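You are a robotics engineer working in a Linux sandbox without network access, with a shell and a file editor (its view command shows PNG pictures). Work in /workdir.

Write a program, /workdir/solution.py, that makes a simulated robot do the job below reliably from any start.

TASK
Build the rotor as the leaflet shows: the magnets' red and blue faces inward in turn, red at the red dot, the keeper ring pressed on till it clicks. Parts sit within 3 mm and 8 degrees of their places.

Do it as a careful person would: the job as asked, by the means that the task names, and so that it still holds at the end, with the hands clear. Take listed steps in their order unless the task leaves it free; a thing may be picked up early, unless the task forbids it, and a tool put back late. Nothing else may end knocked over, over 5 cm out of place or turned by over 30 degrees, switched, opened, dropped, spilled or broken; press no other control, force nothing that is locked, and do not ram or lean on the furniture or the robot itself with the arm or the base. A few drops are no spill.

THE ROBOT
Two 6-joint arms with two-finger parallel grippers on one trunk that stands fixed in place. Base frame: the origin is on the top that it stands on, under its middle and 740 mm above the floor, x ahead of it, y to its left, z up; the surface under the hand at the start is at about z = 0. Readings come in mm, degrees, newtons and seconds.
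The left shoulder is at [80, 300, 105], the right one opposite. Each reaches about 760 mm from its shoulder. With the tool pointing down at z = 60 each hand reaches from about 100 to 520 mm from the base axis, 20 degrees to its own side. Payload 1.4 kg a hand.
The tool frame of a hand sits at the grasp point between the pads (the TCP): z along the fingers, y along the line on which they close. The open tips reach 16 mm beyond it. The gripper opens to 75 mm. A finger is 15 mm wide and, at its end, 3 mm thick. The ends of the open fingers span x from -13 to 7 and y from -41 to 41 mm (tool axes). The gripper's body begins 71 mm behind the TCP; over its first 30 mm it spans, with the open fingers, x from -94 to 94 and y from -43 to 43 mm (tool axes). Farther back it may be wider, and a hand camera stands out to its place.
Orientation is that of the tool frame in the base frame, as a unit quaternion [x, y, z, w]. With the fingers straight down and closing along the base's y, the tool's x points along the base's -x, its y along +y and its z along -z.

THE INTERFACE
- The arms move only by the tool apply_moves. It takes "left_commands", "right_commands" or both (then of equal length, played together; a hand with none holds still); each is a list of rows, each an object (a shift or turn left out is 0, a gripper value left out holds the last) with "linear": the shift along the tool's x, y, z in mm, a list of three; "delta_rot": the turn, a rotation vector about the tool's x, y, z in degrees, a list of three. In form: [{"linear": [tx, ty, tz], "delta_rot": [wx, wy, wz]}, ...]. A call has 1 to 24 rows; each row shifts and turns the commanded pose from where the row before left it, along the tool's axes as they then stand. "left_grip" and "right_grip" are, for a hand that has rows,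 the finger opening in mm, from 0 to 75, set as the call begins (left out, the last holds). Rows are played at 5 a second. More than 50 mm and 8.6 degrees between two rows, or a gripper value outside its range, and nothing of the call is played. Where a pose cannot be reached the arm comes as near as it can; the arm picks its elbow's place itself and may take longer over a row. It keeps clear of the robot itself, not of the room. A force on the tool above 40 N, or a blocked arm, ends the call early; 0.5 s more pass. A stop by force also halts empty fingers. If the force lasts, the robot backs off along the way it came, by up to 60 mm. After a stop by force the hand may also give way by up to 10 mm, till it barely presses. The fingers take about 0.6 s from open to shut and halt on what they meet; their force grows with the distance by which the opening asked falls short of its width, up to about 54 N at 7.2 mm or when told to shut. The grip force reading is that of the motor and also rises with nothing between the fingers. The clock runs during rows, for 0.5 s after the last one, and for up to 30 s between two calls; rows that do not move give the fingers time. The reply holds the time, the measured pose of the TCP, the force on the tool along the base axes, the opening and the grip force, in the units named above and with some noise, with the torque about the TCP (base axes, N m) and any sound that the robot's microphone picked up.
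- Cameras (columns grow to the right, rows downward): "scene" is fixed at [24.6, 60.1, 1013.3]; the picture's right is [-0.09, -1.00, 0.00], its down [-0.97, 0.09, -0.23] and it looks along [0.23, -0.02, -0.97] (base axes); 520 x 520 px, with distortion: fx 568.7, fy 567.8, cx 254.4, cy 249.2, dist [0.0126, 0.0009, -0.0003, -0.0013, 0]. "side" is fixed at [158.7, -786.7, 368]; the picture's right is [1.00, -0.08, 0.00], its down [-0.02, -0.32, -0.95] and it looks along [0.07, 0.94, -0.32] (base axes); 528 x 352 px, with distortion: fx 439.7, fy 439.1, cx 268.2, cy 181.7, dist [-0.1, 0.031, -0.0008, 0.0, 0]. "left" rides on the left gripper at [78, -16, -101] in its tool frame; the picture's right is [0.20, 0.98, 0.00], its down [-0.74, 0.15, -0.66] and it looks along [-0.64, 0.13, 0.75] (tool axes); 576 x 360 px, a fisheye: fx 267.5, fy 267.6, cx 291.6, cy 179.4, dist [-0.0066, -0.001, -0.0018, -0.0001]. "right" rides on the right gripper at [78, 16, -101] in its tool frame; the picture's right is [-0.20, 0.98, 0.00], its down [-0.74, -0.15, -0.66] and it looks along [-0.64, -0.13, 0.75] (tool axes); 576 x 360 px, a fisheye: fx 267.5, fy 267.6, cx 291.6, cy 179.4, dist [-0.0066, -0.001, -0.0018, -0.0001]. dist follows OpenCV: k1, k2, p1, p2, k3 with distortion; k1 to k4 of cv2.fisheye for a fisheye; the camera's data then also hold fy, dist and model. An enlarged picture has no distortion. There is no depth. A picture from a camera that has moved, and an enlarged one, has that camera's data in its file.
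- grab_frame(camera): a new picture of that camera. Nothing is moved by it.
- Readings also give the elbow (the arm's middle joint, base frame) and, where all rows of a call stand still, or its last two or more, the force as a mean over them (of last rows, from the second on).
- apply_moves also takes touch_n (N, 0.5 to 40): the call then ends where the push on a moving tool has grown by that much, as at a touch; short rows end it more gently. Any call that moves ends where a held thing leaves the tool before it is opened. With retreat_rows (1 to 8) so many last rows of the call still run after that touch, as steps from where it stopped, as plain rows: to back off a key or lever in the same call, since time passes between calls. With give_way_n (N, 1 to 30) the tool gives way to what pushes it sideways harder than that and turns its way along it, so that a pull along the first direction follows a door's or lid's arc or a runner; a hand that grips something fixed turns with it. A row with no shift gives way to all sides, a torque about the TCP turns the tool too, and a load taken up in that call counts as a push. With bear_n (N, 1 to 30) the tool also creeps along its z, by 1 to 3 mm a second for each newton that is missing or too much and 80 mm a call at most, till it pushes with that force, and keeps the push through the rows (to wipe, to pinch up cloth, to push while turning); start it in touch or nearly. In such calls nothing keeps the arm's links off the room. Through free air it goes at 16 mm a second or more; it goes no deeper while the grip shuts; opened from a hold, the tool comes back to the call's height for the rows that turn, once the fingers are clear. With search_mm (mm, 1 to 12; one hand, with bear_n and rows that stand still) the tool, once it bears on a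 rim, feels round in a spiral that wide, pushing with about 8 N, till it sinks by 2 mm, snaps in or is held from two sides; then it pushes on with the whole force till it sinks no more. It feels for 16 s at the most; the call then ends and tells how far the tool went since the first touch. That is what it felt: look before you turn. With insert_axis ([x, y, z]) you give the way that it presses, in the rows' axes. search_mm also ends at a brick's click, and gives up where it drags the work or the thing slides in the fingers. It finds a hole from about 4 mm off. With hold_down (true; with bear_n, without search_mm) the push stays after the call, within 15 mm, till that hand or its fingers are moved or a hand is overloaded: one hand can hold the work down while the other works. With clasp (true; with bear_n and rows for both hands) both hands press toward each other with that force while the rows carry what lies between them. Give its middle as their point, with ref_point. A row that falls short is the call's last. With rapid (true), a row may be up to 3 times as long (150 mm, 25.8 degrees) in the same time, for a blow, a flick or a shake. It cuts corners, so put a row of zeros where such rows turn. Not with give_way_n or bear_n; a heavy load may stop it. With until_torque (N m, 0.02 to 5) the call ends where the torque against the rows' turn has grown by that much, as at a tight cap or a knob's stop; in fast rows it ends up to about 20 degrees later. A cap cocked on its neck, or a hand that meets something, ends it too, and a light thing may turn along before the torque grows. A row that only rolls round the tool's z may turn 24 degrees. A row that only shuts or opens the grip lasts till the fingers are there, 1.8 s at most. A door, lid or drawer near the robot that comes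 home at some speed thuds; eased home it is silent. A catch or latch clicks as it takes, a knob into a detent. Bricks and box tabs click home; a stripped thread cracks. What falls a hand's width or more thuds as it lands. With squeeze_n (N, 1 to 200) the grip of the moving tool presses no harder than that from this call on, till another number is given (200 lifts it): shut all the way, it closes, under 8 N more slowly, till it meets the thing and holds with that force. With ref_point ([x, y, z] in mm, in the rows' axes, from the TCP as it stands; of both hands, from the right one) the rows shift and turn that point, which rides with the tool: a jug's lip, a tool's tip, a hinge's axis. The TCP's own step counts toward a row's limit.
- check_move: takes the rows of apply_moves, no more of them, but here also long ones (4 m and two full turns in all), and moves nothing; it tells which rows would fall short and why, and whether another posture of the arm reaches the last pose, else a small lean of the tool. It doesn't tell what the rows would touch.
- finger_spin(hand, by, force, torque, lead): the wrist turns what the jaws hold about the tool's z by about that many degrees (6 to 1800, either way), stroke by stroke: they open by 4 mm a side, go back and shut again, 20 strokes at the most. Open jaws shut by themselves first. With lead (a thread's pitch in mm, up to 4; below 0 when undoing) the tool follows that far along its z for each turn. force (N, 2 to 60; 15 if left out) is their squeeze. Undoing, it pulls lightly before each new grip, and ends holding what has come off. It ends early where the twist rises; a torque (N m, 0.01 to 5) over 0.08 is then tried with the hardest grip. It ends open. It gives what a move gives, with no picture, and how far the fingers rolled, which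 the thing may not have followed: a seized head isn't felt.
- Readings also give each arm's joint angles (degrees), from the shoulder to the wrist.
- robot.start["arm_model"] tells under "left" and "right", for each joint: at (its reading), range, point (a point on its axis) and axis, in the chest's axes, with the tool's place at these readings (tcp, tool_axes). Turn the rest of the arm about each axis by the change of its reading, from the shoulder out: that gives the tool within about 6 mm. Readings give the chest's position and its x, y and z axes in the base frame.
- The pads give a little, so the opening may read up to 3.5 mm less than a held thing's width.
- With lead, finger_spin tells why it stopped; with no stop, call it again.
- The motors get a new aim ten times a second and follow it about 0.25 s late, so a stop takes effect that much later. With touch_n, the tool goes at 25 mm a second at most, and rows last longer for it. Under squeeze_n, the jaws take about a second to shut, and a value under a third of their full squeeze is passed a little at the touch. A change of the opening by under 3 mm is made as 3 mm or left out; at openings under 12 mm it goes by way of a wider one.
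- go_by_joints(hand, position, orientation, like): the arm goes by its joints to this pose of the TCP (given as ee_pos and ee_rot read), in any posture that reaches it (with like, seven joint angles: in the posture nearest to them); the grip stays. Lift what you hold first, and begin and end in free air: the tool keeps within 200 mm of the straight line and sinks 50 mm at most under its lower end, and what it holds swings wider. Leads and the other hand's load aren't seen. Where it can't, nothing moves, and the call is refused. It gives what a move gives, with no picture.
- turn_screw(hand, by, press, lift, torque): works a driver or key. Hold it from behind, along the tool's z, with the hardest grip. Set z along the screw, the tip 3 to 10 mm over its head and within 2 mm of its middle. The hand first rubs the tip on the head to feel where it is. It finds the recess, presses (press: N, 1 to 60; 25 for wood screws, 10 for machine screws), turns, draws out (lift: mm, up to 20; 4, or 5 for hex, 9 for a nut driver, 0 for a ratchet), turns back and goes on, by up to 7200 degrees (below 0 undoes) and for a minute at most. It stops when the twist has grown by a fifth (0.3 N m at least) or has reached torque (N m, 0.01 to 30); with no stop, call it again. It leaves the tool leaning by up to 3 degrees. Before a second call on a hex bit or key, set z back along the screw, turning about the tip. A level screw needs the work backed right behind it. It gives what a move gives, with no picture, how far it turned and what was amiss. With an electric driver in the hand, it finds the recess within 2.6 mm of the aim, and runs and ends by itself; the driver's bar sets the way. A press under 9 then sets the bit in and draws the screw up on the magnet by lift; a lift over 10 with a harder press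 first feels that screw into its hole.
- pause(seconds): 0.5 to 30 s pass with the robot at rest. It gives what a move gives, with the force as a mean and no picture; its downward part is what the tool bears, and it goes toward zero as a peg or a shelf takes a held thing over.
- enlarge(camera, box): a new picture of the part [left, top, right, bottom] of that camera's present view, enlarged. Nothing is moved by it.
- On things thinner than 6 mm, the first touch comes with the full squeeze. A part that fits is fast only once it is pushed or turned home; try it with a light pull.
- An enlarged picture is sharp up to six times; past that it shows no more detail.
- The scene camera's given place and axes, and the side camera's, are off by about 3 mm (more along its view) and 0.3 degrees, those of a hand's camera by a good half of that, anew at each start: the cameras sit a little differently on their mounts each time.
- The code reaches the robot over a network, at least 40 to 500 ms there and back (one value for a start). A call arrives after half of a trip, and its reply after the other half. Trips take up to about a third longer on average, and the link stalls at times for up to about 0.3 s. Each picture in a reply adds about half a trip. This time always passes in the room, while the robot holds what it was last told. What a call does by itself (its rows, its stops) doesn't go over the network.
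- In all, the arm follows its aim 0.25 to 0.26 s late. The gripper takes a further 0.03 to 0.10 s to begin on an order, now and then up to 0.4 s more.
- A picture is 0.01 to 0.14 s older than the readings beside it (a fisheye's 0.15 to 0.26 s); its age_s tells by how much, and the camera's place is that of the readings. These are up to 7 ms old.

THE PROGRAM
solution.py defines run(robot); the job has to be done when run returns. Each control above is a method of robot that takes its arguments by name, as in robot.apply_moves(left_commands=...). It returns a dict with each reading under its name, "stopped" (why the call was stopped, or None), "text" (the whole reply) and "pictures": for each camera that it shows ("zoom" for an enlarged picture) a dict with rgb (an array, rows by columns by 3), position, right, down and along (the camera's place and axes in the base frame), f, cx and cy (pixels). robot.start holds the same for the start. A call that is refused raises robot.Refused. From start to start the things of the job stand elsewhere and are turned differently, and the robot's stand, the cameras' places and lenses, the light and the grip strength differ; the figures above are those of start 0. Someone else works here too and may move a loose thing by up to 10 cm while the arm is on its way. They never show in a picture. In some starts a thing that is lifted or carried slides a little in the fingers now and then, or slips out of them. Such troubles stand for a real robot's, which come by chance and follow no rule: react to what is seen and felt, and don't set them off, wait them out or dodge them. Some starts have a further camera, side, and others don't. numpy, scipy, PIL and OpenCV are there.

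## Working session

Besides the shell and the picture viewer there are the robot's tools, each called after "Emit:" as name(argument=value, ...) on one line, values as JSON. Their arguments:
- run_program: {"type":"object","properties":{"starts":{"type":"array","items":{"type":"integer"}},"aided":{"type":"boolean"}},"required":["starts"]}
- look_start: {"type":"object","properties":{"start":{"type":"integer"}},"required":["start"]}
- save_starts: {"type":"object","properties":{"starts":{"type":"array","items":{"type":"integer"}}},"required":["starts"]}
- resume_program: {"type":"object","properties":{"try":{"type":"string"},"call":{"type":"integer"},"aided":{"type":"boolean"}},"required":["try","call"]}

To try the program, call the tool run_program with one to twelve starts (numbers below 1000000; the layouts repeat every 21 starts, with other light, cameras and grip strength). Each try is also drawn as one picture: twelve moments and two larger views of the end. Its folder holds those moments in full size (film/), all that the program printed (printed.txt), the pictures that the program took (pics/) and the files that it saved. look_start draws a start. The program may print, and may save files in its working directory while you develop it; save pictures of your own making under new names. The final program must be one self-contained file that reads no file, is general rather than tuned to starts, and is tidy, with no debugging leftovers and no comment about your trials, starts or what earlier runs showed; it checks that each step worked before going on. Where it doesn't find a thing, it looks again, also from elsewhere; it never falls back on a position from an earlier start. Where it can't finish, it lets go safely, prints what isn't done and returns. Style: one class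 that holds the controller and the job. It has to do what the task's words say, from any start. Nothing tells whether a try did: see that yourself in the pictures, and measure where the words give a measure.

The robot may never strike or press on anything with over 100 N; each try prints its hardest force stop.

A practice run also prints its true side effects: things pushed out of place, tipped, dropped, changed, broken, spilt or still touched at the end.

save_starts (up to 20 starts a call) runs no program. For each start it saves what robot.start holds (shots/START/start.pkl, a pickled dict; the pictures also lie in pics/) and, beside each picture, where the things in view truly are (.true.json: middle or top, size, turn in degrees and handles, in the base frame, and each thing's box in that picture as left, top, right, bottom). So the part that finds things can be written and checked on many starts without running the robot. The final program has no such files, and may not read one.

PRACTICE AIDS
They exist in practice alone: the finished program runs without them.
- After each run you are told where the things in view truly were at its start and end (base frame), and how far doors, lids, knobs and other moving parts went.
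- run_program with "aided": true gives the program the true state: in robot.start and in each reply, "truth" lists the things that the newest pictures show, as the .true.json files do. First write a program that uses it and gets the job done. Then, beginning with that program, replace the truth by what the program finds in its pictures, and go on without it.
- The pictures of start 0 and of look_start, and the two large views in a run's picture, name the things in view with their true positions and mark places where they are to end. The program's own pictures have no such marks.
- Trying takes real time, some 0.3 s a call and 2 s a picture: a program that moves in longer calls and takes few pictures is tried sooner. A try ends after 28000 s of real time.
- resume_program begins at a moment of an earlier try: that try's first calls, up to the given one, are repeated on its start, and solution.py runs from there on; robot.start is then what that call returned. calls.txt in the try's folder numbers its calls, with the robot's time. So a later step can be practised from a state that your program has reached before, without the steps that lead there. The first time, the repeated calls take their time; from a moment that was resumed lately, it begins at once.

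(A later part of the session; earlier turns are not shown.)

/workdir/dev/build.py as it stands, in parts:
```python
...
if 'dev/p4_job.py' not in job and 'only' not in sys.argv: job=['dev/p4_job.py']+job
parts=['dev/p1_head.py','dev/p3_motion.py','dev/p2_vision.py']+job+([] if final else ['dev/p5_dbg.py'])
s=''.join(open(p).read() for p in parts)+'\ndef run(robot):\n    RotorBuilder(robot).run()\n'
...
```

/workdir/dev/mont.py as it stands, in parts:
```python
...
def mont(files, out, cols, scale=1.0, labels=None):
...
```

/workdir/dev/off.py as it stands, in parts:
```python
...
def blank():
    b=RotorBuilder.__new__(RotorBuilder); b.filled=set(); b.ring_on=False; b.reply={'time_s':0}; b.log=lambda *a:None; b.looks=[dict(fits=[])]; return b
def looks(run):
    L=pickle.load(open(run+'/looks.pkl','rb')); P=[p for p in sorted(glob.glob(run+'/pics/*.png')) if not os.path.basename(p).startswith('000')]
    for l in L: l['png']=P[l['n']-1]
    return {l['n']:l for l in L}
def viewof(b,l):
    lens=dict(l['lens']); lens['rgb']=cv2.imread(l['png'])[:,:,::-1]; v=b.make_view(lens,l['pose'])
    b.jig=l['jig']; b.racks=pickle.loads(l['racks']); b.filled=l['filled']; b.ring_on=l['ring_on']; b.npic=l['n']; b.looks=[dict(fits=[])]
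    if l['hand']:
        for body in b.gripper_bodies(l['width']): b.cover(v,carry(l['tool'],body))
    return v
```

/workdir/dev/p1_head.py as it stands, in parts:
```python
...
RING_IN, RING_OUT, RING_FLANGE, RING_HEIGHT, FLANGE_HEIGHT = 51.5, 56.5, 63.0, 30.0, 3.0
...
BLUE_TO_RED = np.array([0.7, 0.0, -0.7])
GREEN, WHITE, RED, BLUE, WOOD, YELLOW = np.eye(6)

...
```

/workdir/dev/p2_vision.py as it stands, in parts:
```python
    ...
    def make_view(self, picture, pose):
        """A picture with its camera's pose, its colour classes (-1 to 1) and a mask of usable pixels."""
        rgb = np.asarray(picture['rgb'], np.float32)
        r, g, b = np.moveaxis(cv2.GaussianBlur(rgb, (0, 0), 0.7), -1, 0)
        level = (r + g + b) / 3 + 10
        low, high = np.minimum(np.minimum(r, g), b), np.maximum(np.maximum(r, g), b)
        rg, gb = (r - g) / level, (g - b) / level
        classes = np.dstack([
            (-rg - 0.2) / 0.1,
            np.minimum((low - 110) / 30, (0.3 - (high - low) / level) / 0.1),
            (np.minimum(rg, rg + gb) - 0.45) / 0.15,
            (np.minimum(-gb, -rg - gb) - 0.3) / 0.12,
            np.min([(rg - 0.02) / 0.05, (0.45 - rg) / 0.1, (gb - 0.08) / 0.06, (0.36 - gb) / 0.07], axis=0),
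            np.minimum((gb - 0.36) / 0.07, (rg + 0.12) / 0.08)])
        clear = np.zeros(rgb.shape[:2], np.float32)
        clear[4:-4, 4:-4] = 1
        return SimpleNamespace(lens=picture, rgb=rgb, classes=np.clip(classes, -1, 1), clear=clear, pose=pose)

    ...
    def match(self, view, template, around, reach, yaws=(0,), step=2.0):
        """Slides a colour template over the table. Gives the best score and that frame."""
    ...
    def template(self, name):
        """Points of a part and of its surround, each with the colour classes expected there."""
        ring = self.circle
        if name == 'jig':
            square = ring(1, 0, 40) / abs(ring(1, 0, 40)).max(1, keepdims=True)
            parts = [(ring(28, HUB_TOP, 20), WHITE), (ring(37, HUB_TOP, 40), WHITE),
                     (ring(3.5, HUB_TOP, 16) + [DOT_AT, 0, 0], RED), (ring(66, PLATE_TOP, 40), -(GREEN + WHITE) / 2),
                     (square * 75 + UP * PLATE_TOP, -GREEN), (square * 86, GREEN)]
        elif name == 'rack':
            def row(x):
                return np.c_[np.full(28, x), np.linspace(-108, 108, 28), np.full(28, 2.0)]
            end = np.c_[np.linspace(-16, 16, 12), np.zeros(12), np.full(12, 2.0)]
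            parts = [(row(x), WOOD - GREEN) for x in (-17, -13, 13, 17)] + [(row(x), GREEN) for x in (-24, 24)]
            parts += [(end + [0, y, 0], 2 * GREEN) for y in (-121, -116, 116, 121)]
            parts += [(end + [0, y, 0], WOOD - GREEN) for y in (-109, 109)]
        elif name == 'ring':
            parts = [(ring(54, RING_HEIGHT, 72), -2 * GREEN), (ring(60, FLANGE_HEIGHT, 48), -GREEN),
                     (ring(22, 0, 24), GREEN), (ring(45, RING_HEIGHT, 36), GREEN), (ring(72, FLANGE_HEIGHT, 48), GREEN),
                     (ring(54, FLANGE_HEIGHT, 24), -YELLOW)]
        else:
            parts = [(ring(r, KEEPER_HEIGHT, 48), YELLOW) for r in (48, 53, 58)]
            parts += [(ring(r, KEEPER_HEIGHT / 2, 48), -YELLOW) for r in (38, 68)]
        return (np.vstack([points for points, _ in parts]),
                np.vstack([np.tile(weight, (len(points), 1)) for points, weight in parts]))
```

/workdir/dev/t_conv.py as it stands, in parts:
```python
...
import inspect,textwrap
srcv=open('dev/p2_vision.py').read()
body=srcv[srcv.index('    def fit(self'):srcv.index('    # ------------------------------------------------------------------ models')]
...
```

```bash
cd /workdir; cat dev/p4_job.py; cat dev/p5_dbg.py; cat dev/x5.py
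```

```text
    # ------------------------------------------------------------------ finding the parts

    def views(self):
        """Views of the table: from above, then from the hands at several places."""
        self.park(*self.arms.values())
        yield self.look_down()
        for arm in self.arms.values():
            for y, yaw in ((400, 30), (260, 0), (140, -30)):
                self.travel(arm, at_tip([290, arm.side * y, 150], arm.side * yaw, -15))
                yield self.look(arm)

    def find(self, name, around, reach, yaws=(0,), step=2.0):
        """The frame of a part on the table, and the view that shows it best."""
        best = (-1.0,)
        for view in self.views():
            best = max(best, (*self.match(view, self.template(name), around, reach, yaws, step), view), key=first)
            self.log('find', name, best[0], best[1][:3, 3])  #DBG
            if best[0] > 0.75:
                break
        if best[0] < 0.55:
            raise Missed(f'the {name} is not seen')
        return best[1]

    def find_jig(self):
        place = self.find('jig', (350, 0), 300, range(0, 360, 10), 3.0)
        self.park(*self.arms.values())
        view = self.look_down(carry(place, self.circle(100, 0, 8)))
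        seen, quality = self.fit(view, self.jig_edges, place, [5, 5, 0.05, 0.01, 0.01, 5], 6)
        self.jig = level(seen, 0) if quality > 0.4 else place
        self.log('jig', quality, self.jig[:3, 3], heading(self.jig[:, 0]))  #DBG

    def find_rack(self, side):
        place = self.find('rack', self.jig[:2, 3] + [-50, side * 230], 160, range(-12, 13, 3))
        rack = SimpleNamespace(name=f'rack {side}', place=place, magnets={})
        view = self.count_magnets(rack)
        seen, quality = self.fit(view, lambda eye: self.rack_edges(rack, eye), place, [4, 4, 0.05, 0.01, 0.01, 3], 5)
        if quality > 0.4:
            rack.place = level(seen, 0)
        self.log('rack', quality, rack.place[:3, 3], heading(rack.place[:, 0]), rack.magnets)  #DBG
        self.racks.append(rack)

    def count_magnets(self, rack):
        """Notes which slots of the rack hold a magnet, and which way round."""
        self.park(*self.arms.values())
        view = self.look_down(carry(rack.place, [[0, -RACK_HALF[1], 0], [0, RACK_HALF[1], 0]]))
        sides = {slot: self.red_side(view, rack.place @ self.slot_frame(slot, 1)) for slot in SLOTS}
        rack.magnets = {slot: red for slot, red in sides.items() if red}
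        return view

    def red_side(self, view, place):
        """To which side of place's x a standing magnet shows its red face; 0 if there is none."""
        x = np.arange(-12, 12.1, 0.4)
        points = np.stack(np.meshgrid(x, np.linspace(-7, 7, 8), [MAGNET_HALF[2]], indexing='ij'), -1)[:, :, 0]
        classes = self.sample(view.classes[:, :, 2:4].copy(), self.pixels(view, carry(place, points)))
        red, blue = (classes.mean(1).T + 1) * 0.2
        self.log('red_side', red.sum(), blue.sum(), red @ x / (red.sum() + 1e-6), blue @ x / (blue.sum() + 1e-6))  #DBG
        if red.sum() + blue.sum() < 2.5:
            return 0
        if min(red.sum(), blue.sum()) < 0.2:
            return int(np.sign(carry(inv(place), view.pose[:3, 3])[0] * (red.sum() - blue.sum())))
        return int(np.sign(red @ x / red.sum() - blue @ x / blue.sum()))

    def sight(self, arm, view, where, place, model):
        """Corrects the arm's pose by a fixed part in its picture, searching wider as needed. False if it isn't seen."""
        def searches():
            if where in arm.offsets:
                yield 5, None, [4, 4, 4, 1, 1, 1]
            if arm.offsets:
                yield 11, None, [8, 8, 7, 1.5, 1.5, 2]
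            yaws = heading(place[:, 0]) + np.arange(-8, 9, 4)
            yield 8, self.match(view, self.template(where.split()[0]), place[:2, 3], 36, yaws)[1], [20, 20, 20, 6, 6, 6]

        best = (0.55, None)
        for reach, start, sigma in searches():
            best = max(best, self.fit(view, model, place, sigma, reach, start, self.pose(arm)[:3, 3])[::-1], key=first)
            if best[0] > 0.9:
                break
        if best[1] is not None:
            self.register(arm, where, place, best[1])
            view.pose = place @ inv(best[1]) @ view.pose
        return best[1] is not None

    def see_jig(self, arm, view=None):
        return self.sight(arm, view or self.look(arm), 'jig', self.jig, self.jig_edges)

    def see_rack(self, arm, rack, view=None):
        return self.sight(arm, view or self.look(arm), rack.name, rack.place, lambda eye: self.rack_edges(rack, eye))

    def meet_jig(self, arm):
        """The arm's first look at the jig, which tells how far its readings are off."""
        way = (self.jig[:3, 3] - arm.points[0]) * [1, 1, 0]
        for short, z in ((45, 100), (70, 120), (20, 90)):
            spot = self.jig[:3, 3] - way / norm(way) * short + UP * z
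            poses = [(self.strain(arm, at_tip(spot, heading(way), -lean), 10) + lean, lean) for lean in range(0, 45, 5)]
            self.travel(arm, at_tip(spot, heading(way), -min(poses)[1]))
            if self.see_jig(arm):
                return
        raise Unfinished(f'the {arm.name} hand does not see the jig')

    # ------------------------------------------------------------------ holding

    def take(self, arm, where, place, grip, thickness):
        """Goes down on the part at place and lifts it. Gives its frame in the tool."""
        self.move(arm, place @ grip, 4)
        self.set_grip(arm, 0, 6)
        if not max(2.0, thickness - 4) < arm.width < thickness + 4:
            raise Missed('the fingers did not close on the part')
        held, arm.load = inv(self.pose(arm)) @ place, (where, self.pose(arm))
        self.rise(arm, CLEAR, 7)
        return held

    def see_held(self, arm, view, model, held, sigma, enough, play=0):
        """The held part's frame in the tool, measured anew: it may have slid or swung between the pads.
        A fit of the quality enough is taken at once; with play, the part is first sought that far along the pads."""
        tool, pads, best = self.pose(arm), TIP - [0, 0, 4], (0.45, held)
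        for slide, swing in ((0, 0), (4, 0), (-3, 0), (2, 10), (2, -10), (8, 0), (3, 22), (3, -22), (4, 36), (4, -36)):
            R = rot([0, swing, 0])
            guess = frame(pads - R @ pads + [0, 0, slide], R) @ held
            edges = model(carry(inv(tool @ guess), view.pose[:3, 3]), guess)
            start = self.search(view, edges, tool @ guess, grid(tool, [play, play / 5, 0], 0.3))[1]
            seen, quality = self.fit(view, lambda eye: model(eye, guess), start, sigma, 1.5 if play else 5,
                                     None, carry(tool, TIP))
            best = max(best, (quality - 0.12 * (slide != 0), inv(tool) @ seen), key=first)
            if best[0] > enough:
                break
        self.log('held', best[0], 'moved', (inv(held) @ best[1])[:3, 3], rotvec((inv(held) @ best[1])[:3, :3]))  #DBG
        return best[1]

    def line_up(self, arm, held, goal, see):
        """Brings the held part to goal till the pictures agree. see measures the part and the place below it."""
        held, sighted = see(held)
        for _ in range(5):
            self.settle(arm, goal @ inv(held), 0.9, 3)
            held, sighted = see(held)
            miss = (self.pose(arm) @ held)[:3, 3] - goal[:3, 3]
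            self.log('line_up', miss, sighted)  #DBG
            if sighted and norm(miss * [1, 1, 0.3]) < 1.2:
                break
        if not sighted:
            raise Missed('the place for the held part is not seen')
        return held

    def let_go(self):
        """Sets what a hand holds back where it was taken, and lifts the hands clear."""
        for arm in self.arms.values():
            if arm.load:
                where, pose = arm.load
                try:
                    self.travel(arm, at_height(pose, CLEAR), where)
                    self.settle(arm, shifted(pose, UP * 16))
                    self.move(arm, pose, 3)
                except Missed:
                    pass
            if not arm.parked:
                self.release(arm, arm.width + 12)

    def release(self, arm, width):
        """Opens the fingers where they are and lifts them clear."""
        arm.load = None
        if abs(arm.bias).max() > 0.8:
            arm.bias[:] = 0
            self.move(arm, self.pose(arm))
        self.set_grip(arm, min(width, 75))
        self.rise(arm, CLEAR)

    # ------------------------------------------------------------------ the steel ring and the keeper

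    def strain(self, arm, pose, margin=6.0):
        """A cost for the joints coming nearer to their ends than margin with the tool above pose."""
        return 20 * max(0, margin - self.margin(arm, at_height(pose, max(CLEAR, tip_height(pose)))))

    def crowding(self, spot):
        """A cost for fingers at that spot being near a rack or the jig."""
        gaps = [norm(np.maximum(abs(carry(inv(place), spot)[:2]) - half, 0))
                for place, half in [(self.jig, PLATE_HALF)] + [(rack.place, RACK_HALF) for rack in self.racks]]
        return 2 * max(0, 45 - min(gaps))

    def plan_round(self, part, place):
        """The arm, its grip on the part's wall, and the part's frames at place and on the jig that suit that grip."""
        def turned(T, bearing):
            return T @ frame(np.zeros(3), turn(bearing - heading(T[:, 0])))

        options, seat = [], shifted(self.jig, UP * part.seat)
        for arm, yaw, lean in product(self.arms.values(), (90, -90), LEANS[:5]):
            # A finger widens toward its back, so the middle of its hold lies behind its tip.
            ahead = down(yaw)[:, 0] * 0.43 * part.grip
            grip = at_tip(ahead + [part.radius, 0, part.height - part.grip], yaw, lean)
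            takes, puts = [], []
            for aside in range(-120, 121, 30):
                take = turned(place, heading(arm.points[0] - place[:3, 3]) + aside)
                takes.append((self.strain(arm, take @ grip) + self.crowding(carry(take @ grip, TIP)) + abs(aside) / 15, take))
            # On the jig the ring's inner finger has to come down at a pocket, between the ribs.
            for bearing in heading(seat[:, 0]) + 36 * np.arange(POLES) - heading(carry(grip, TIP)) * (part is RING):
                aside = abs(wrap(bearing - heading(arm.points[0] - seat[:3, 3])))
                if aside < 100:
                    puts.append((self.strain(arm, turned(seat, bearing) @ grip) + aside / 15, turned(seat, bearing)))
            take, put = min(takes, key=first), min(puts, key=first)
            cost = take[0] + put[0] + lean ** 2 / 10 + norm((arm.points[0] - place[:3, 3])[:2]) / 100
            options.append((cost, arm, grip, take[1], put[1]))
        self.log('plan', part.name, *[x for o in [min(options, key=first)] for x in (o[0], o[1].name, heading(o[3][:, 0]), heading(o[4][:, 0]))])  #DBG
        return min(options, key=first)[1:]

    def round_edges(self, part, eye):
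        return self.steel_edges(eye) if part is RING else self.keeper_edges(eye)

    def see_round(self, arm, part, place):
        """The frame of the part that lies near place. Where it lies flat, it corrects the arm's height and tilt."""
        view, near_jig = self.look(arm), norm((place - self.jig)[:2, 3]) < 150
        if near_jig:
            self.see_jig(arm, view)
        score, start = self.match(view, self.template(part.name), place[:2, 3], 40, [heading(place[:, 0])])
        model = self.ring_edges if part is RING else self.keeper_edges
        seen, quality = self.fit(view, model, start, [5, 5, 4, 0.7, 0.7, 0.01], 4)
        self.log('see', part.name, score, quality, seen[:3, 3] - place[:3, 3], tilt(seen))  #DBG
        if score > 0.5 and quality > 0.65 and tilt(seen) < 3 and not near_jig:
            self.register(arm, part.name, level(seen, 0), seen)
            return level(seen, 0)
        seen, quality = self.see_propped(view, part, place)
        if quality < 0.5:
            raise Missed(f'the {part.name} is no longer where it was')
        return seen

    def see_propped(self, view, part, place):
        """The frame of a part near place that may rest on something, as after a fall, and the quality of that fit."""
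        slopes = [np.zeros(3)] + [slope * way for slope in (8, 16, 24, 32) for way in self.circle(1, 0, slope // 2 + 2)]
        shifts, found = grid(np.eye(4), [27, 27, 0], 3), []
        for slope, height in product(slopes, range(0, 41, 10)):
            guess = frame([*place[:2, 3], height], rot(slope) @ level(place)[:3, :3])
            if height > part.radius * np.radians(norm(slope)) - 6:
                edges = self.round_edges(part, carry(inv(guess), view.pose[:3, 3]))
                found.append(self.search(view, edges[::3], guess, shifts, 2.2))
        starts = [place] + [start for _, start in sorted(found, key=first)[-6:]]
        fits = [self.fit(view, lambda eye: self.round_edges(part, eye), start, [6, 6, 8, 8, 8, 0.01], 5) for start in starts]
        self.log('propped', *[x for s, q in sorted(fits, key=itemgetter(1))[-2:] for x in (q, s[:3, 3], s[:2, 2] * 57.3)])  #DBG
        return max(fits, key=itemgetter(1))

    def cover_round(self, view, part, place):
        inner = part.radius - part.wall / 2 - 1
        outer = part.radius + part.wall / 2 + 1
        foot = RING_FLANGE + 1 if part is RING else outer
        section = [[inner, 0, 0], [inner, 0, part.height + 1], [outer, 0, part.height + 1], [foot, 0, 3], [foot, 0, 0]]
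        for k in range(24):
            self.cover(view, carry(place, np.vstack([section @ turn(15 * j) for j in (k, k + 1)])))

    def seated(self, part, place):
        off = place[:3, 3] - self.jig[:3, 3]
        self.log('on jig', part.name, off, tilt(place))  #DBG
        return norm(off[:2]) < 2.5 and off[2] < part.seat + 3 and tilt(place) < 3

    def mount(self, part):
        """Puts the ring or the keeper on the jig, holding it by its wall."""
        def see(held):
            view = self.look(arm)
            held = self.see_held(arm, view, lambda eye, _: self.round_edges(part, eye), held, [2, 2, 2, 3, 3, 0.01],
                                 0.62 if part is RING else 0.75)
            self.cover_round(view, part, self.pose(arm) @ held)
            return held, self.see_jig(arm, view)

        place = self.find(part.name, (350, 0), 520)
        for _ in range(2):
            arm, grip, place, goal = self.plan_round(part, place)
            self.travel(arm, at_height(place @ grip, CLEAR + 8), grip=part.wall + 28)
            place = self.see_round(arm, part, place)
            self.dbg_truth('lying', place[:3, 3], 40)  #DBG
            if self.seated(part, place):
                return
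            if tilt(place) < 4:
                break
        above = shifted(grip, UP * (part.grip + 11))
        self.settle(arm, place @ above, 2)
        place = self.see_round(arm, part, place)
        self.settle(arm, place @ above, 1.5)
< truncated lines 274-305 >
...frame(self.jig[:3, 3] + out * PRESS_R + UP * (KEEPER.seat + KEEPER.height) - R @ TIP, R)
                    ways.append((self.strain(arm, pose, 7) + lean, pose))
                extra, poses[hand] = min(ways, key=first)
                cost += extra
            options.append((cost, poses, bearing))
        self.log('plan press', *min(options, key=first)[::2])  #DBG
        return min(options, key=first)[1]

    def press_keeper(self):
        """Presses the keeper down evenly with both hands, ever harder, till it clicks."""
        poses = self.plan_press()
        for arm in sorted(self.arms.values(), key=lambda arm: arm.parked):
            pose = poses[arm.name]
            self.travel(arm, at_height(pose, CLEAR), 'jig', 0, alone=False)
            self.line_up(arm, inv(pose) @ self.jig, shifted(self.jig, UP * 7), lambda held: (held, self.see_jig(arm)))
        self.play({hand: self.route(arm, poses[hand], 4)[-2:] for hand, arm in self.arms.items()})
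        for force in (5, 8, 11, 14, 17):
            pressed = self.play({hand: [arm.aim] * 15 for hand, arm in self.arms.items()}, bear_n=force)
            lowest = min(tip_height(self.pose(arm)) for arm in self.arms.values())
            if self.clicked or not pressed or lowest < KEEPER.seat + 5:
                break
        for _ in range(5):
            if min(tip_height(self.pose(arm)) for arm in self.arms.values()) < 56:
                self.play({hand: [shifted(arm.aim, arm.aim[:3, 2] * -5 * k) for k in (1, 2, 3)]
                           for hand, arm in self.arms.items()})
        for arm in self.arms.values():
            self.rise(arm, CLEAR)
        self.dbg_truth('pressed', self.jig[:3, 3], 20)  #DBG

    def fit_keeper(self):
        self.clicked = False
        self.mount(KEEPER)
        if not self.clicked:
            self.press_keeper()
        if not self.clicked:
            raise Missed('the keeper has not clicked')

    # ------------------------------------------------------------------ the magnets

    def pocket_frame(self, pocket, radius=POCKET_R):
        """Where the magnet of that pocket belongs: red face inward at the dot and at every second one."""
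        return self.jig @ frame(turn(36 * pocket) @ [radius, 0, PLATE_TOP + MAGNET_HALF[2]],
                                turn(36 * pocket + (0 if pocket % 2 else 180)))

    def plan_magnets(self):
        """Gives each empty pocket a magnet, an arm and a grip with which both ends of the way are in reach."""
        pockets = [k for k in ORDER if k not in self.filled]
        sources = [(rack, slot) for rack in self.racks for slot in rack.magnets]
        if len(sources) < len(pockets):
            raise Missed('a magnet is missing from the racks')
        grips = [(arm, lean, at_tip(UP * (MAGNET_HALF[2] - MAGNET_GRIP), yaw, lean))
                 for arm, yaw, lean in product(self.arms.values(), (90, -90), LEANS)]

        def strains(places):
            return np.array([[self.strain(arm, place @ grip) for arm, _, grip in grips]
                             for place in places])

        cost = (strains(map(self.pocket_frame, pockets))[:, None] + [lean ** 2 / 20 for _, lean, _ in grips]
                + strains(rack.place @ self.slot_frame(slot, rack.magnets[slot]) for rack, slot in sources))
        self.plan = {pockets[i]: (*grips[cost[i, j].argmin()][::2], *sources[j])
                     for i, j in zip(*linear_sum_assignment(cost.min(2)))}
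        self.log('plan', *['%d:%s%d(%.0f)' % (pockets[i], grips[cost[i, j].argmin()][0].name[0], grips[cost[i, j].argmin()][1], cost[i, j].min()) for i, j in zip(*linear_sum_assignment(cost.min(2)))])  #DBG

    def take_magnet(self, arm, grip, rack, slot):
        place = rack.place @ self.slot_frame(slot, rack.magnets[slot])
        self.travel(arm, at_height(place @ grip, CLEAR), rack.name, 24)
        self.see_rack(arm, rack)
        self.settle(arm, at_height(place @ grip, 45), 2)
        if not self.see_rack(arm, rack):
            raise Missed('the rack is not seen from the hand')
        self.settle(arm, at_height(place @ grip, 42), 1.0)
        del rack.magnets[slot]
        held = self.take(arm, rack.name, place, grip, 2 * MAGNET_HALF[0])
        return self.between_pads(held, 0)

    @staticmethod
    def between_pads(held, axis):
        """The held magnet's frame once the pads have centred it and squared that axis of it."""
        tilt = np.cross(held[:3, axis], [0, np.sign(held[1, axis]), 0])
        return frame(held[:3, 3] * [1, 0, 1], rot(np.degrees(tilt)) @ held[:3, :3])

    def held_magnet_edges(self, eye, held):
        """The edges of a held magnet that the fingers leave in sight."""
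        edges = self.magnet_edges(eye, creases=True)
        points, camera = carry(held, edges[:, :3]), carry(held, eye)
        at_fingers = points + (camera - points) * (7 - points[:, :1]) / (camera[0] - points[:, :1])
        return edges[(points[:, 0] > 7) | (at_fingers[:, 2] > TIP[2] + 1)]

    def see_pocket(self, arm, pocket):
        """Whether the pocket's magnet is seen at its seat."""
        def top_edges(eye):
            edges = self.magnet_edges(eye)
            return edges[edges[:, 2] > MAGNET_HALF[2] - 5]

        self.see_jig(arm)
        place = self.pocket_frame(pocket)
        view = self.look(arm, carry(place, self.circle(32, 20, 6)))
        score, start = self.search(view, top_edges(carry(inv(place), view.pose[:3, 3])), place, grid(place, [2.4, 1.5, 0], 0.3))
        seen, quality = self.fit(view, top_edges, start, [0.5, 0.5, 1, 1, 1, 1.5], 1.5)
        self.log('pocket', pocket, score, quality, (inv(place) @ seen)[:3, 3])  #DBG
        return quality > 0.7

    def insert_magnet(self, arm, held, pocket):
        """Lowers the held magnet a little inside the ring's rim, then outward into the pocket, and lets it drop home."""
        def see(held):
            outline = np.vstack([self.circle(20, z, 6) for z in (-18, 18)])
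            close = self.look(arm, carry(self.pose(arm) @ held, outline), masked=False)
            held = self.see_held(arm, close, self.held_magnet_edges, held, [0.5, 1, 2, 4, 1, 1], 0.8, 5)
            return held, see_jig(held)

        def see_jig(held):
            view = self.look(arm)
            self.cover(view, carry(self.pose(arm) @ held, np.array(list(product((-1, 1), repeat=3))) * (MAGNET_HALF + 1)))
            return self.see_jig(arm, view)

        def proud():
            return (self.pose(arm) @ held)[2, 3] - goal[2, 3]

        entry, goal = self.pocket_frame(pocket, POCKET_R - 1.8), self.pocket_frame(pocket)
        self.travel(arm, at_height(entry @ inv(held), CLEAR), 'jig')
        for _ in range(4):
            held = self.line_up(arm, held, shifted(entry, UP * 35), see)
            self.move(arm, shifted(entry, UP * 25) @ inv(held), 4)
            self.log('mid', (inv(goal) @ self.pose(arm) @ held)[:3, 3])  #DBG
            if proud() < 28.5:
                self.move(arm, shifted(goal, UP * 19) @ inv(held), 4)
            for push, most in ((0, 23), (3, 15)):
                if proud() > most:
                    break
                self.move(arm, at_height(goal @ inv(held), RING_TOP - push), 3)
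                see_jig(held)
                self.log('low', (inv(goal) @ self.pose(arm) @ held)[:3, 3], tip_height(self.pose(arm)))  #DBG
                if proud() < 9.5 or tip_height(self.pose(arm)) < RING_TOP + 2.4 + 0.2 * push:
                    return self.release(arm, 14)
            self.log('BLOCKED')  #DBG
            self.move(arm, shifted(self.pose(arm), UP * (37 - proud())), 5)
        raise Missed('a magnet does not go into its pocket')

    def fit_magnet(self, pocket):
        if pocket not in self.plan:
            for rack in self.racks:
                self.count_magnets(rack)
            self.plan_magnets()
        arm, grip, rack, slot = self.plan.pop(pocket)
        self.insert_magnet(arm, self.take_magnet(arm, grip, rack, slot), pocket)
        self.filled.add(pocket)
        self.set_grip(arm, 30, 2)
        if not self.see_pocket(arm, pocket):
            self.log('NOT SEATED')  #DBG
            self.dbg_truth('free', self.jig[:3, 3])  #DBG

    # ------------------------------------------------------------------ the job

    def persist(self, step, *arguments):
        """Does a step; after a miss lets go and does it again."""
        for _ in range(5):
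            try:
                return step(*arguments)
            except Missed as miss:
                reason = str(miss)
                self.log('MISSED', reason)  #DBG
                self.dbg_save('missed')  #DBG
                self.let_go()
        raise Unfinished(reason)

    def run(self):
        try:
            for arm in self.arms.values():
                self.calibrate_camera(arm)
            self.persist(self.find_jig)
            for side in (1, -1):
                self.persist(self.find_rack, side)
            for hand in ('right', 'left'):
                self.meet_jig(self.arms[hand])
            self.persist(self.mount, RING)
            self.ring_on = True
            self.dbg_save('magnets')  #DBG
            for pocket in ORDER:
                self.persist(self.fit_magnet, pocket)
            self.dbg_save('keeper')  #DBG
            self.persist(self.fit_keeper)
            print('The rotor is built.')
        except Unfinished as reason:
            print('Not done:', reason)
        self.park(*self.arms.values())
    # DEBUG
    npic = 0
    looks = []

    def log(self, *a):
        np.set_printoptions(suppress=True, precision=1, linewidth=200)
        with open('log.txt', 'a') as f:
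            print('[%5.0f p%d]' % (self.reply['time_s'], self.npic), *[('%.2f' % x if isinstance(x, (float, np.floating)) else x) for x in a], file=f)

    def dbg_call(self, aims, grip):
        self.ncall = getattr(self, 'ncall', 0) + 1
        std = ('ee_pos', 'ee_rot', 'wrist_force', 'moment', 'gripper_', 'joint angles', 'elbow', 'chest', 'time_s', 'joints allow', 'mean force', 'stopped', 'stops so far')
        extra = ['!!' + l for l in self.reply['text'].split('\n') if l and not any(k in l.split(':')[0] for k in std)]
        for h in aims:
            a = self.arms[h]; T = self.pose(a)
            self.log('  mv', h[0], len(aims[h]), 'tip', carry(T, TIP), 'tilt', rotvec(T[:3, :3] @ down(heading(-T[:, 0])).T)[:2], 'yaw %.1f' % heading(-T[:, 0]), 'w', a.width, 'F', self.reply[h + '_wrist_force'], self.reply['stopped'] or '', *extra)

    def dbg_look(self, arm, view):
        self.npic += 1
        self.looks.append(dict(n=self.npic, hand=arm and arm.name, lens={k: v for k, v in view.lens.items() if k != 'rgb'}, pose=view.pose, tool=arm and self.pose(arm), width=arm and arm.width,
                               shift=arm and arm.mount_fix, jig=self.jig, racks=pickle.dumps(self.racks), filled=set(self.filled), ring_on=self.ring_on, fits=[], time=self.reply['time_s']))
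        pickle.dump(self.looks[:-1] if self.npic % 5 else self.looks, open('looks.pkl', 'wb'))

    def dbg_fit(self, view, local, edges, seen, hit, miss, x, quality):
        im = view.rgb.astype(np.uint8)[:, :, ::-1]; s = 2 if view.lens.get('model') else 1.5
        im = cv2.resize(im, None, fx=s, fy=s, interpolation=cv2.INTER_CUBIC)
        m = cv2.resize(view.clear, im.shape[1::-1], interpolation=cv2.INTER_NEAREST).astype(np.uint8)
        cv2.drawContours(im, cv2.findContours(m, cv2.RETR_LIST, cv2.CHAIN_APPROX_NONE)[0], -1, (128, 128, 128), 1)
        st = seen.astype(int); st[np.flatnonzero(hit)[abs(miss) < 1.2]] = 2
        for u, k in zip(self.project(view.lens, carry(local, edges[:, :3])), st):
            if abs(u).max() < 3000:
                cv2.circle(im, tuple(int(v) for v in np.round((u + .5) * s - .5)), 1, [(255, 160, 0), (255, 0, 255), (0, 255, 255)][k], -1)
        n = len(self.looks[-1]['fits']) if self.looks else 0
        if self.looks: self.looks[-1]['fits'].append((local, x, quality))
        cv2.imwrite('fit_%03d_%d.jpg' % (self.npic, n), im, [cv2.IMWRITE_JPEG_QUALITY, 88])
        self.log('fit', x, 'q', quality, 'n', int(seen.sum()))

    def dbg_truth(self, what, near, r=70):
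        if 'truth' not in self.reply: return
        t = self.robot.grab_frame(camera='scene').get('truth') or []; self.npic += 1
        for x in t:
            if norm(np.array(x['centre'][:2]) - near[:2]) < r:
                self.log('   TRUTH', what, x['name'][:7], x['centre'], 'yaw', x.get('yaw'), 'tilt', x.get('tilt'), x.get('foot_top_z'))

    drops = {}

    def dbg_drop(self, arm, part, target):
        name = getattr(part, 'name', part)
        if self.drops.get(name):
            share = self.drops[name].pop(0)
            aims = self.route(arm, at_height(target, CLEAR), 20)
            k = max(1, int(round(share * (len(aims) - 1))))
            self.log('DROP', name, share)
            self.play({arm.name: aims[:k]})
            arm.load = None
            self.play({arm.name: (aims[k:] + aims[-1:] * 3)[:3]}, arm.width + 8)
            raise Missed('dropped on purpose')

    def dbg_side(self, points):
        lens = self.lenses.get('side')
        if lens:
            self.robot.enlarge(camera='side', box=self.box_round(lens, self.camera_frame(lens), points)); self.npic += 1

    def dbg_save(self, name):
        d = {k: v for k, v in self.__dict__.items() if k not in ('robot',)}
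        d['lenses'] = {k: dict(v, rgb=np.zeros(v['rgb'].shape[:2], bool)) for k, v in self.lenses.items()}
        d['reply'] = {k: v for k, v in self.reply.items() if k not in ('pictures', 'truth')}
        pickle.dump(d, open('state_%s_%d.pkl' % (name, self.robot.n), 'wb'))
        self.log('STATE', name, self.robot.n)

    def dbg_load(self):
        import base64, zlib
        self.__dict__.update(pickle.loads(zlib.decompress(base64.b64decode(RESUME)))); self.npic = 0


class Counted:
    def __init__(self, robot):
        self.r, self.n, self.start, self.Refused = robot, 0, robot.start, robot.Refused

    def __getattr__(self, name):
        def call(**k):
            self.n += 1
            return getattr(self.r, name)(**k)
        return call

RESUME = None

    def run(self):
        import random
        random.seed(int(self.reply['left_ee_pos'][0] * 1000 + self.reply['right_ee_pos'][1] * 77))
        self.drops = {'ring': [random.uniform(0.45, 1.0)], 'keeper': [random.uniform(0.45, 1.0)]}
        try:
            for arm in self.arms.values():
                self.calibrate_camera(arm)
            self.persist(self.find_jig)
            for side in (1, -1):
                self.persist(self.find_rack, side)
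            for hand in ('right', 'left'):
                self.meet_jig(self.arms[hand])
            self.persist(self.mount, RING)
            self.ring_on = True
            self.persist(self.fit_magnet, 0)
            self.persist(self.mount, KEEPER)
            print('Mounted.')
        except Unfinished as reason:
            print('Not done:', reason)
        self.park(*self.arms.values())
```

```bash
cd /workdir; sed -n 255,310p dev/p4_job.py; cat dev/off.py; cat dev/sum.py; cat dev/lg.sh; ls runs; ls runs/020_start21 | head -60
```

```text
            held = self.see_held(arm, view, lambda eye, _: self.round_edges(part, eye), held, [2, 2, 2, 3, 3, 0.01],
                                 0.62 if part is RING else 0.75)
            self.cover_round(view, part, self.pose(arm) @ held)
            return held, self.see_jig(arm, view)

        place = self.find(part.name, (350, 0), 520)
        for _ in range(2):
            arm, grip, place, goal = self.plan_round(part, place)
            self.travel(arm, at_height(place @ grip, CLEAR + 8), grip=part.wall + 28)
            place = self.see_round(arm, part, place)
            self.dbg_truth('lying', place[:3, 3], 40)  #DBG
            if self.seated(part, place):
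                return
            if tilt(place) < 4:
                break
        above = shifted(grip, UP * (part.grip + 11))
        self.settle(arm, place @ above, 2)
        place = self.see_round(arm, part, place)
        self.settle(arm, place @ above, 1.5)
        held = self.take(arm, part.name, place, grip, part.wall + 0.5)
        self.settle(arm, at_height(level(place) @ inv(held), CLEAR), 4)
        self.dbg_drop(arm, part, goal @ inv(held))  #DBG
        self.travel(arm, at_height(goal @ inv(held), CLEAR), 'jig')
        for _ in range(4):
            held = self.line_up(arm, held, shifted(goal, UP * part.hover), see)
            self.move(arm, shifted(goal, UP * -3) @ inv(held), 3)
            self.log(part.name, 'at', (inv(goal) @ self.pose(arm) @ held)[:3, 3])  #DBG
            if (self.pose(arm) @ held)[2, 3] - part.seat < 0.33 * part.hover:
                break
            self.rise(arm, CLEAR - 10, 5)
        else:
            raise Missed(f'the {part.name} does not go down on the jig')
        self.release(arm, part.wall + 8)
        self.ring_on = True
        self.dbg_truth('free', self.jig[:3, 3], 20)  #DBG
        view = self.look(arm)
        self.see_jig(arm, view)
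        seen, quality = self.fit(view, lambda eye: self.round_edges(part, eye), goal, [3, 3, 4, 4, 4, 0.01], 5)
        if not (self.seated(part, seen) and quality > 0.5):
            raise Missed(f'the {part.name} is not seated')

    def plan_press(self):
        """Tool frames that put the shut fingers on opposite sides of the keeper, leaning away from each other."""
        options = []
        for bearing in range(50, 131, 10):
            cost, poses = abs(bearing - 90) / 5, {}
            for hand, arm in self.arms.items():
                out, ways = turn(bearing)[:, 0] * arm.side, []
                for yaw, lean in product((bearing - 90, bearing + 90), (12, 17, 22, 27)):
                    R = rot(np.cross(UP, out) * lean) @ down(yaw)
                    pose = frame(self.jig[:3, 3] + out * PRESS_R + UP * (KEEPER.seat + KEEPER.height) - R @ TIP, R)
                    ways.append((self.strain(arm, pose, 7) + lean, pose))
                extra, poses[hand] = min(ways, key=first)
                cost += extra
            options.append((cost, poses, bearing))
        self.log('plan press', *min(options, key=first)[::2])  #DBG
import pickle,json,time,sys,glob,os,types
sys.path.insert(0,'/workdir/dev')
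from mont import mont
src=''.join(open('/workdir/dev/'+p).read() for p in ('p1_head.py','p3_motion.py','p2_vision.py','p4_job.py','p5_dbg.py'))
exec(src)
np.set_printoptions(suppress=True,precision=2,linewidth=190)
def blank():
    b=RotorBuilder.__new__(RotorBuilder); b.filled=set(); b.ring_on=False; b.reply={'time_s':0}; b.log=lambda *a:None; b.looks=[dict(fits=[])]; return b
def looks(run):
    L=pickle.load(open(run+'/looks.pkl','rb')); P=[p for p in sorted(glob.glob(run+'/pics/*.png')) if not os.path.basename(p).startswith('000')]
    for l in L: l['png']=P[l['n']-1]
    return {l['n']:l for l in L}
def viewof(b,l):
    lens=dict(l['lens']); lens['rgb']=cv2.imread(l['png'])[:,:,::-1]; v=b.make_view(lens,l['pose'])
    b.jig=l['jig']; b.racks=pickle.loads(l['racks']); b.filled=l['filled']; b.ring_on=l['ring_on']; b.npic=l['n']; b.looks=[dict(fits=[])]
    if l['hand']:
        for body in b.gripper_bodies(l['width']): b.cover(v,carry(l['tool'],body))
    return v
import re,sys,glob,numpy as np
for f in sorted(glob.glob(f'runs/{sys.argv[1]}_start*/log.txt'),key=lambda f:int(re.search(r'start(\d+)',f)[1])):
    T=open(f).read(); out=[]
    for l in T.split('\n'):
        l=re.sub(' +',' ',l)
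        m=re.match(r'\[ *(\d+) p(\d+)\] held ([\d.]+) moved \[(.*)\] \[(.*)\]',l)
        if m:
            t=np.array(m[4].split(),float); r=np.array(m[5].split(),float)
            if abs(t).max()>2.5 or abs(r).max()>5 or float(m[3])<0.6: out.append(l)
        elif re.search('MISSED|NOT SEATED|BLOCKED|STRAY',l): out.append(l[:120])
        elif ' mv ' in l and not l.rstrip().endswith(']') and 'heard: snap' not in l: out.append(re.sub(r'tilt.*?F \[.*?\]','',l)[:170])
    low=np.array([[*map(float,a.split()),float(z)] for a,z in re.findall(r'\] low \[(.*?)\] ([\d.]+)',T)]).reshape(-1,4)
    pk=np.array(re.findall(r'\] pocket \d ([\d.]+) ([\d.]+)',T),float).reshape(-1,2)
    print(f.split('/')[1],'lows',len(low),'maxproud',low[:,2].max(initial=0),'max t',abs(low[:,1]).max(initial=0),'pockets',len(pk),pk.min(0,initial=1),'snap' if 'snap' in T else 'NO SNAP',*out[:int(sys.argv[2]) if len(sys.argv)>2 else 8],sep=' | ')
#!/bin/bash
# usage: lg.sh run pattern
grep -E "$2" runs/$1/log.txt | cut -c1-${3:-190} | sed 's/  */ /g'
002_start1
003_start0
004_start10
005_start10
006_start1
006_start10
007_start1
007_start10
008_start0
008_start5
009_start0
010_start0
011_start0
012_start0
013_start0
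013_start5
014_start0
014_start12
015_start0
016_start0
017_start1
017_start2
017_start3
017_start4
017_start6
017_start7
017_start8
017_start9
018_start0
019_start10
019_start11
019_start13
019_start14
019_start15
019_start16
019_start17
019_start18
019_start19
019_start8
020_start21
020_start22
020_start23
020_start24
020_start25
020_start26
calls.txt
film
film.png
fit_000_0.jpg
fit_002_0.jpg
fit_004_0.jpg
fit_006_0.jpg
fit_007_0.jpg
fit_008_0.jpg
fit_010_0.jpg
fit_012_0.jpg
fit_020_0.jpg
fit_020_1.jpg
fit_020_2.jpg
fit_020_3.jpg
fit_020_4.jpg
fit_020_5.jpg
fit_020_6.jpg
fit_020_7.jpg
fit_028_0.jpg
fit_028_1.jpg
fit_028_2.jpg
fit_028_3.jpg
fit_028_4.jpg
fit_028_5.jpg
fit_028_6.jpg
fit_028_7.jpg
fit_036_0.jpg
fit_036_1.jpg
fit_036_2.jpg
fit_036_3.jpg
fit_036_4.jpg
fit_036_5.jpg
fit_036_6.jpg
fit_036_7.jpg
fit_044_0.jpg
fit_044_1.jpg
fit_044_2.jpg
fit_044_3.jpg
fit_044_4.jpg
fit_044_5.jpg
fit_044_6.jpg
fit_044_7.jpg
log.txt
looks.pkl
pics
printed.txt
solution.py
state_missed_101.pkl
state_missed_28.pkl
state_missed_47.pkl
state_missed_65.pkl
state_missed_83.pkl
```

```bash
cd /workdir; for s in 21 22 23 24 25; do dev/lg.sh 020_start$s "DROP|find ring" 90 | head -3; done; cat dev/mont.py; ls runs/020_start21/pics | head -24
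```

```text
[ 24 p9] find ring 0.84 [378. 302. 0.]
[ 46 p12] DROP ring 0.76
[ 59 p13] find ring 0.69 [ 362. -202. 0.]
[ 26 p9] find ring 0.82 [390. 326. 0.]
[ 49 p12] DROP ring 0.94
[ 62 p13] find ring 0.69 [ 374. -118. 0.]
[ 22 p9] find ring 0.92 [396. 286. 0.]
[ 42 p12] DROP ring 0.68
[ 55 p13] find ring 0.68 [ 378. -204. 0.]
[ 23 p9] find ring 0.81 [398. 286. 0.]
[ 44 p12] DROP ring 0.67
[ 55 p13] find ring 0.68 [ 388. -108. 0.]
[ 23 p9] find ring 0.92 [414. 172. 0.]
[ 46 p12] DROP ring 0.82
[ 60 p13] find ring 0.69 [ 390. -216. 0.]
import sys, cv2, numpy as np
def mont(files, out, cols, scale=1.0, labels=None):
    ims=[cv2.imread(f) if isinstance(f,str) else f for f in files]
    ims=[cv2.resize(i,None,fx=scale,fy=scale,interpolation=cv2.INTER_AREA if scale<1 else cv2.INTER_CUBIC) for i in ims]
    h=max(i.shape[0] for i in ims); w=max(i.shape[1] for i in ims)
    rows=(len(ims)+cols-1)//cols
    M=np.zeros((rows*h,cols*w,3),np.uint8)
    for k,i in enumerate(ims):
        r,c=divmod(k,cols); M[r*h:r*h+i.shape[0],c*w:c*w+i.shape[1]]=i
        if labels: cv2.putText(M,str(labels[k]),(c*w+4,r*h+16),0,0.5,(0,255,255),1)
    cv2.imwrite(out,M)
if __name__=='__main__':
    import os
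    mont(sys.argv[4:],sys.argv[1],int(sys.argv[2]),float(sys.argv[3]),[os.path.basename(f) for f in sys.argv[4:]])
000_left.json
000_left.png
000_right.json
000_right.png
000_scene.json
000_scene.png
000_side.json
000_side.png
002_scene.json
002_scene.png
003_zoom.json
003_zoom.png
004_scene.json
004_scene.png
005_zoom.json
005_zoom.png
006_scene.json
006_scene.png
007_zoom.json
007_zoom.png
010_right.json
010_right.png
014_left.json
014_left.png
```

```bash
cd /workdir; cat > dev/t_drop.py <<'E'
exec(open('/workdir/dev/off.py').read())
ims=[]
for s in (21,22,23,24,25):
    L=looks(f'runs/020_start{s}'); l=L[13]; print(l['png'])
    im=cv2.imread(l['png']); ims.append(cv2.resize(im[110:370,60:460],None,fx=1.5,fy=1.5,interpolation=cv2.INTER_CUBIC))
mont(ims,'dev/m.png',3)
E
python3 dev/t_drop.py
```

```text
runs/020_start21/pics/040_scene.png
runs/020_start22/pics/039_scene.png
runs/020_start23/pics/039_scene.png
runs/020_start24/pics/039_scene.png
runs/020_start25/pics/040_scene.png
```

View /workdir/dev/m.png

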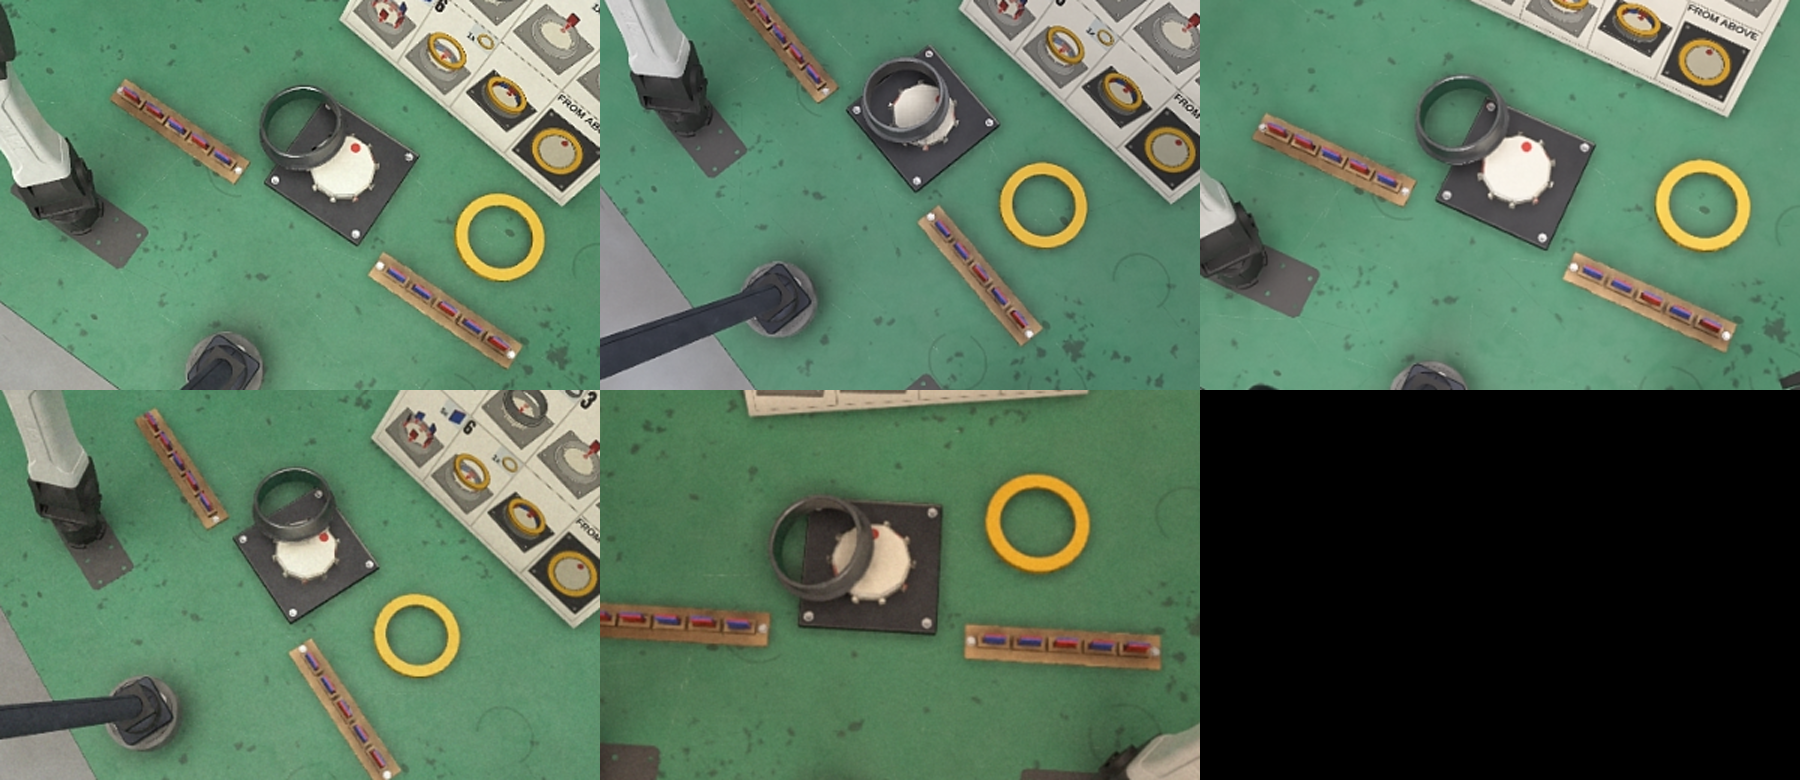

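```bash
cd /workdir; python3 - <<'E'
import re
p='dev/p1_head.py'; s=open(p).read()
s=s.replace("GREEN, WHITE, RED, BLUE, WOOD, YELLOW = np.eye(6)","GREEN, WHITE, RED, BLUE, WOOD, YELLOW, GROUND = np.eye(7)  # GROUND: anything that cannot be the steel ring")
open(p,'w').write(s)
p='dev/p2_vision.py'; s=open(p).read()
s=s.replace("""        classes = np.dstack([
            (-rg - 0.2) / 0.1,
""","""        green, yellow = (-rg - 0.2) / 0.1, np.minimum((gb - 0.36) / 0.07, (rg + 0.12) / 0.08)
        classes = np.dstack([
            green,
""")
s=s.replace("""            np.minimum((gb - 0.36) / 0.07, (rg + 0.12) / 0.08)])
""","""            yellow,
            np.maximum(green, yellow)])
""")
s=s.replace("""            parts = [(ring(54, RING_HEIGHT, 72), -2 * GREEN), (ring(60, FLANGE_HEIGHT, 48), -GREEN),
                     (ring(22, 0, 24), GREEN), (ring(45, RING_HEIGHT, 36), GREEN), (ring(72, FLANGE_HEIGHT, 48), GREEN),
                     (ring(54, FLANGE_HEIGHT, 24), -YELLOW)]
""","""            parts = [(ring(54, RING_HEIGHT, 72), -2 * GROUND), (ring(60, FLANGE_HEIGHT, 48), -GROUND),
                     (ring(22, 0, 24), GROUND), (ring(45, RING_HEIGHT, 36), GROUND), (ring(72, FLANGE_HEIGHT, 48), GROUND)]
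""")
open(p,'w').write(s)
E
cat > dev/t_drop.py <<'E'
exec(open('/workdir/dev/off.py').read())
ims=[]; b=blank()
for s,tr in zip((21,22,23,24,25),((334,110,30),(310,112,35),(351,125,29),(342,150,31),(332,41,32))):
    L=looks(f'runs/020_start{s}'); 
    v=viewof(b,L[9]); print(s,'lying',*[np.round(x if i==0 else x[:2,3],2) for i,x in enumerate(b.match(v,b.template('ring'),(350,0),520))],end=' | ')
    v=viewof(b,L[13]); print('plain',*[np.round(x if i==0 else x[:2,3],2) for i,x in enumerate(b.match(v,b.template('ring'),(350,0),520))],end=' | ')
    ref=cv2.imread(f'runs/020_start{s}/pics/000_scene.png')[:,:,::-1]
    change=abs(cv2.GaussianBlur(v.rgb-ref,(0,0),0.8)).max(2)
    v.classes[:,:,6]=np.maximum(v.classes[:,:,6],np.clip((12-change)/4,-1,1))
    print('diff',*[np.round(x if i==0 else x[:2,3],2) for i,x in enumerate(b.match(v,b.template('ring'),(350,0),520))],tr,np.median(change))
    ims.append(np.dstack([np.uint8((1-v.classes[:,:,6])*127)]*3))
mont(ims,'dev/m.png',3)
E
python3 dev/t_drop.py
```

```text
21 lying 0.83 [378. 302.] | plain 0.52 [ 520. -200.] | diff 0.46 [336. 116.] (334, 110, 30) 5.3616457
22 lying 0.81 [390. 326.] | plain 0.51 [ 570. -166.] | diff 0.54 [310. 118.] (310, 112, 35) 4.3979697
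23 lying 0.91 [396. 286.] | plain 0.61 [354. 132.] | diff 0.67 [354. 132.] (351, 125, 29) 3.7891545
24 lying 0.8 [398. 286.] | plain 0.51 [ 634. -152.] | diff 0.49 [350. 160.] (342, 150, 31) 5.0216026
25 lying 0.92 [414. 172.] | plain 0.54 [ 618. -208.] | diff 0.54 [344.  42.] (332, 41, 32) 5.7902536
```

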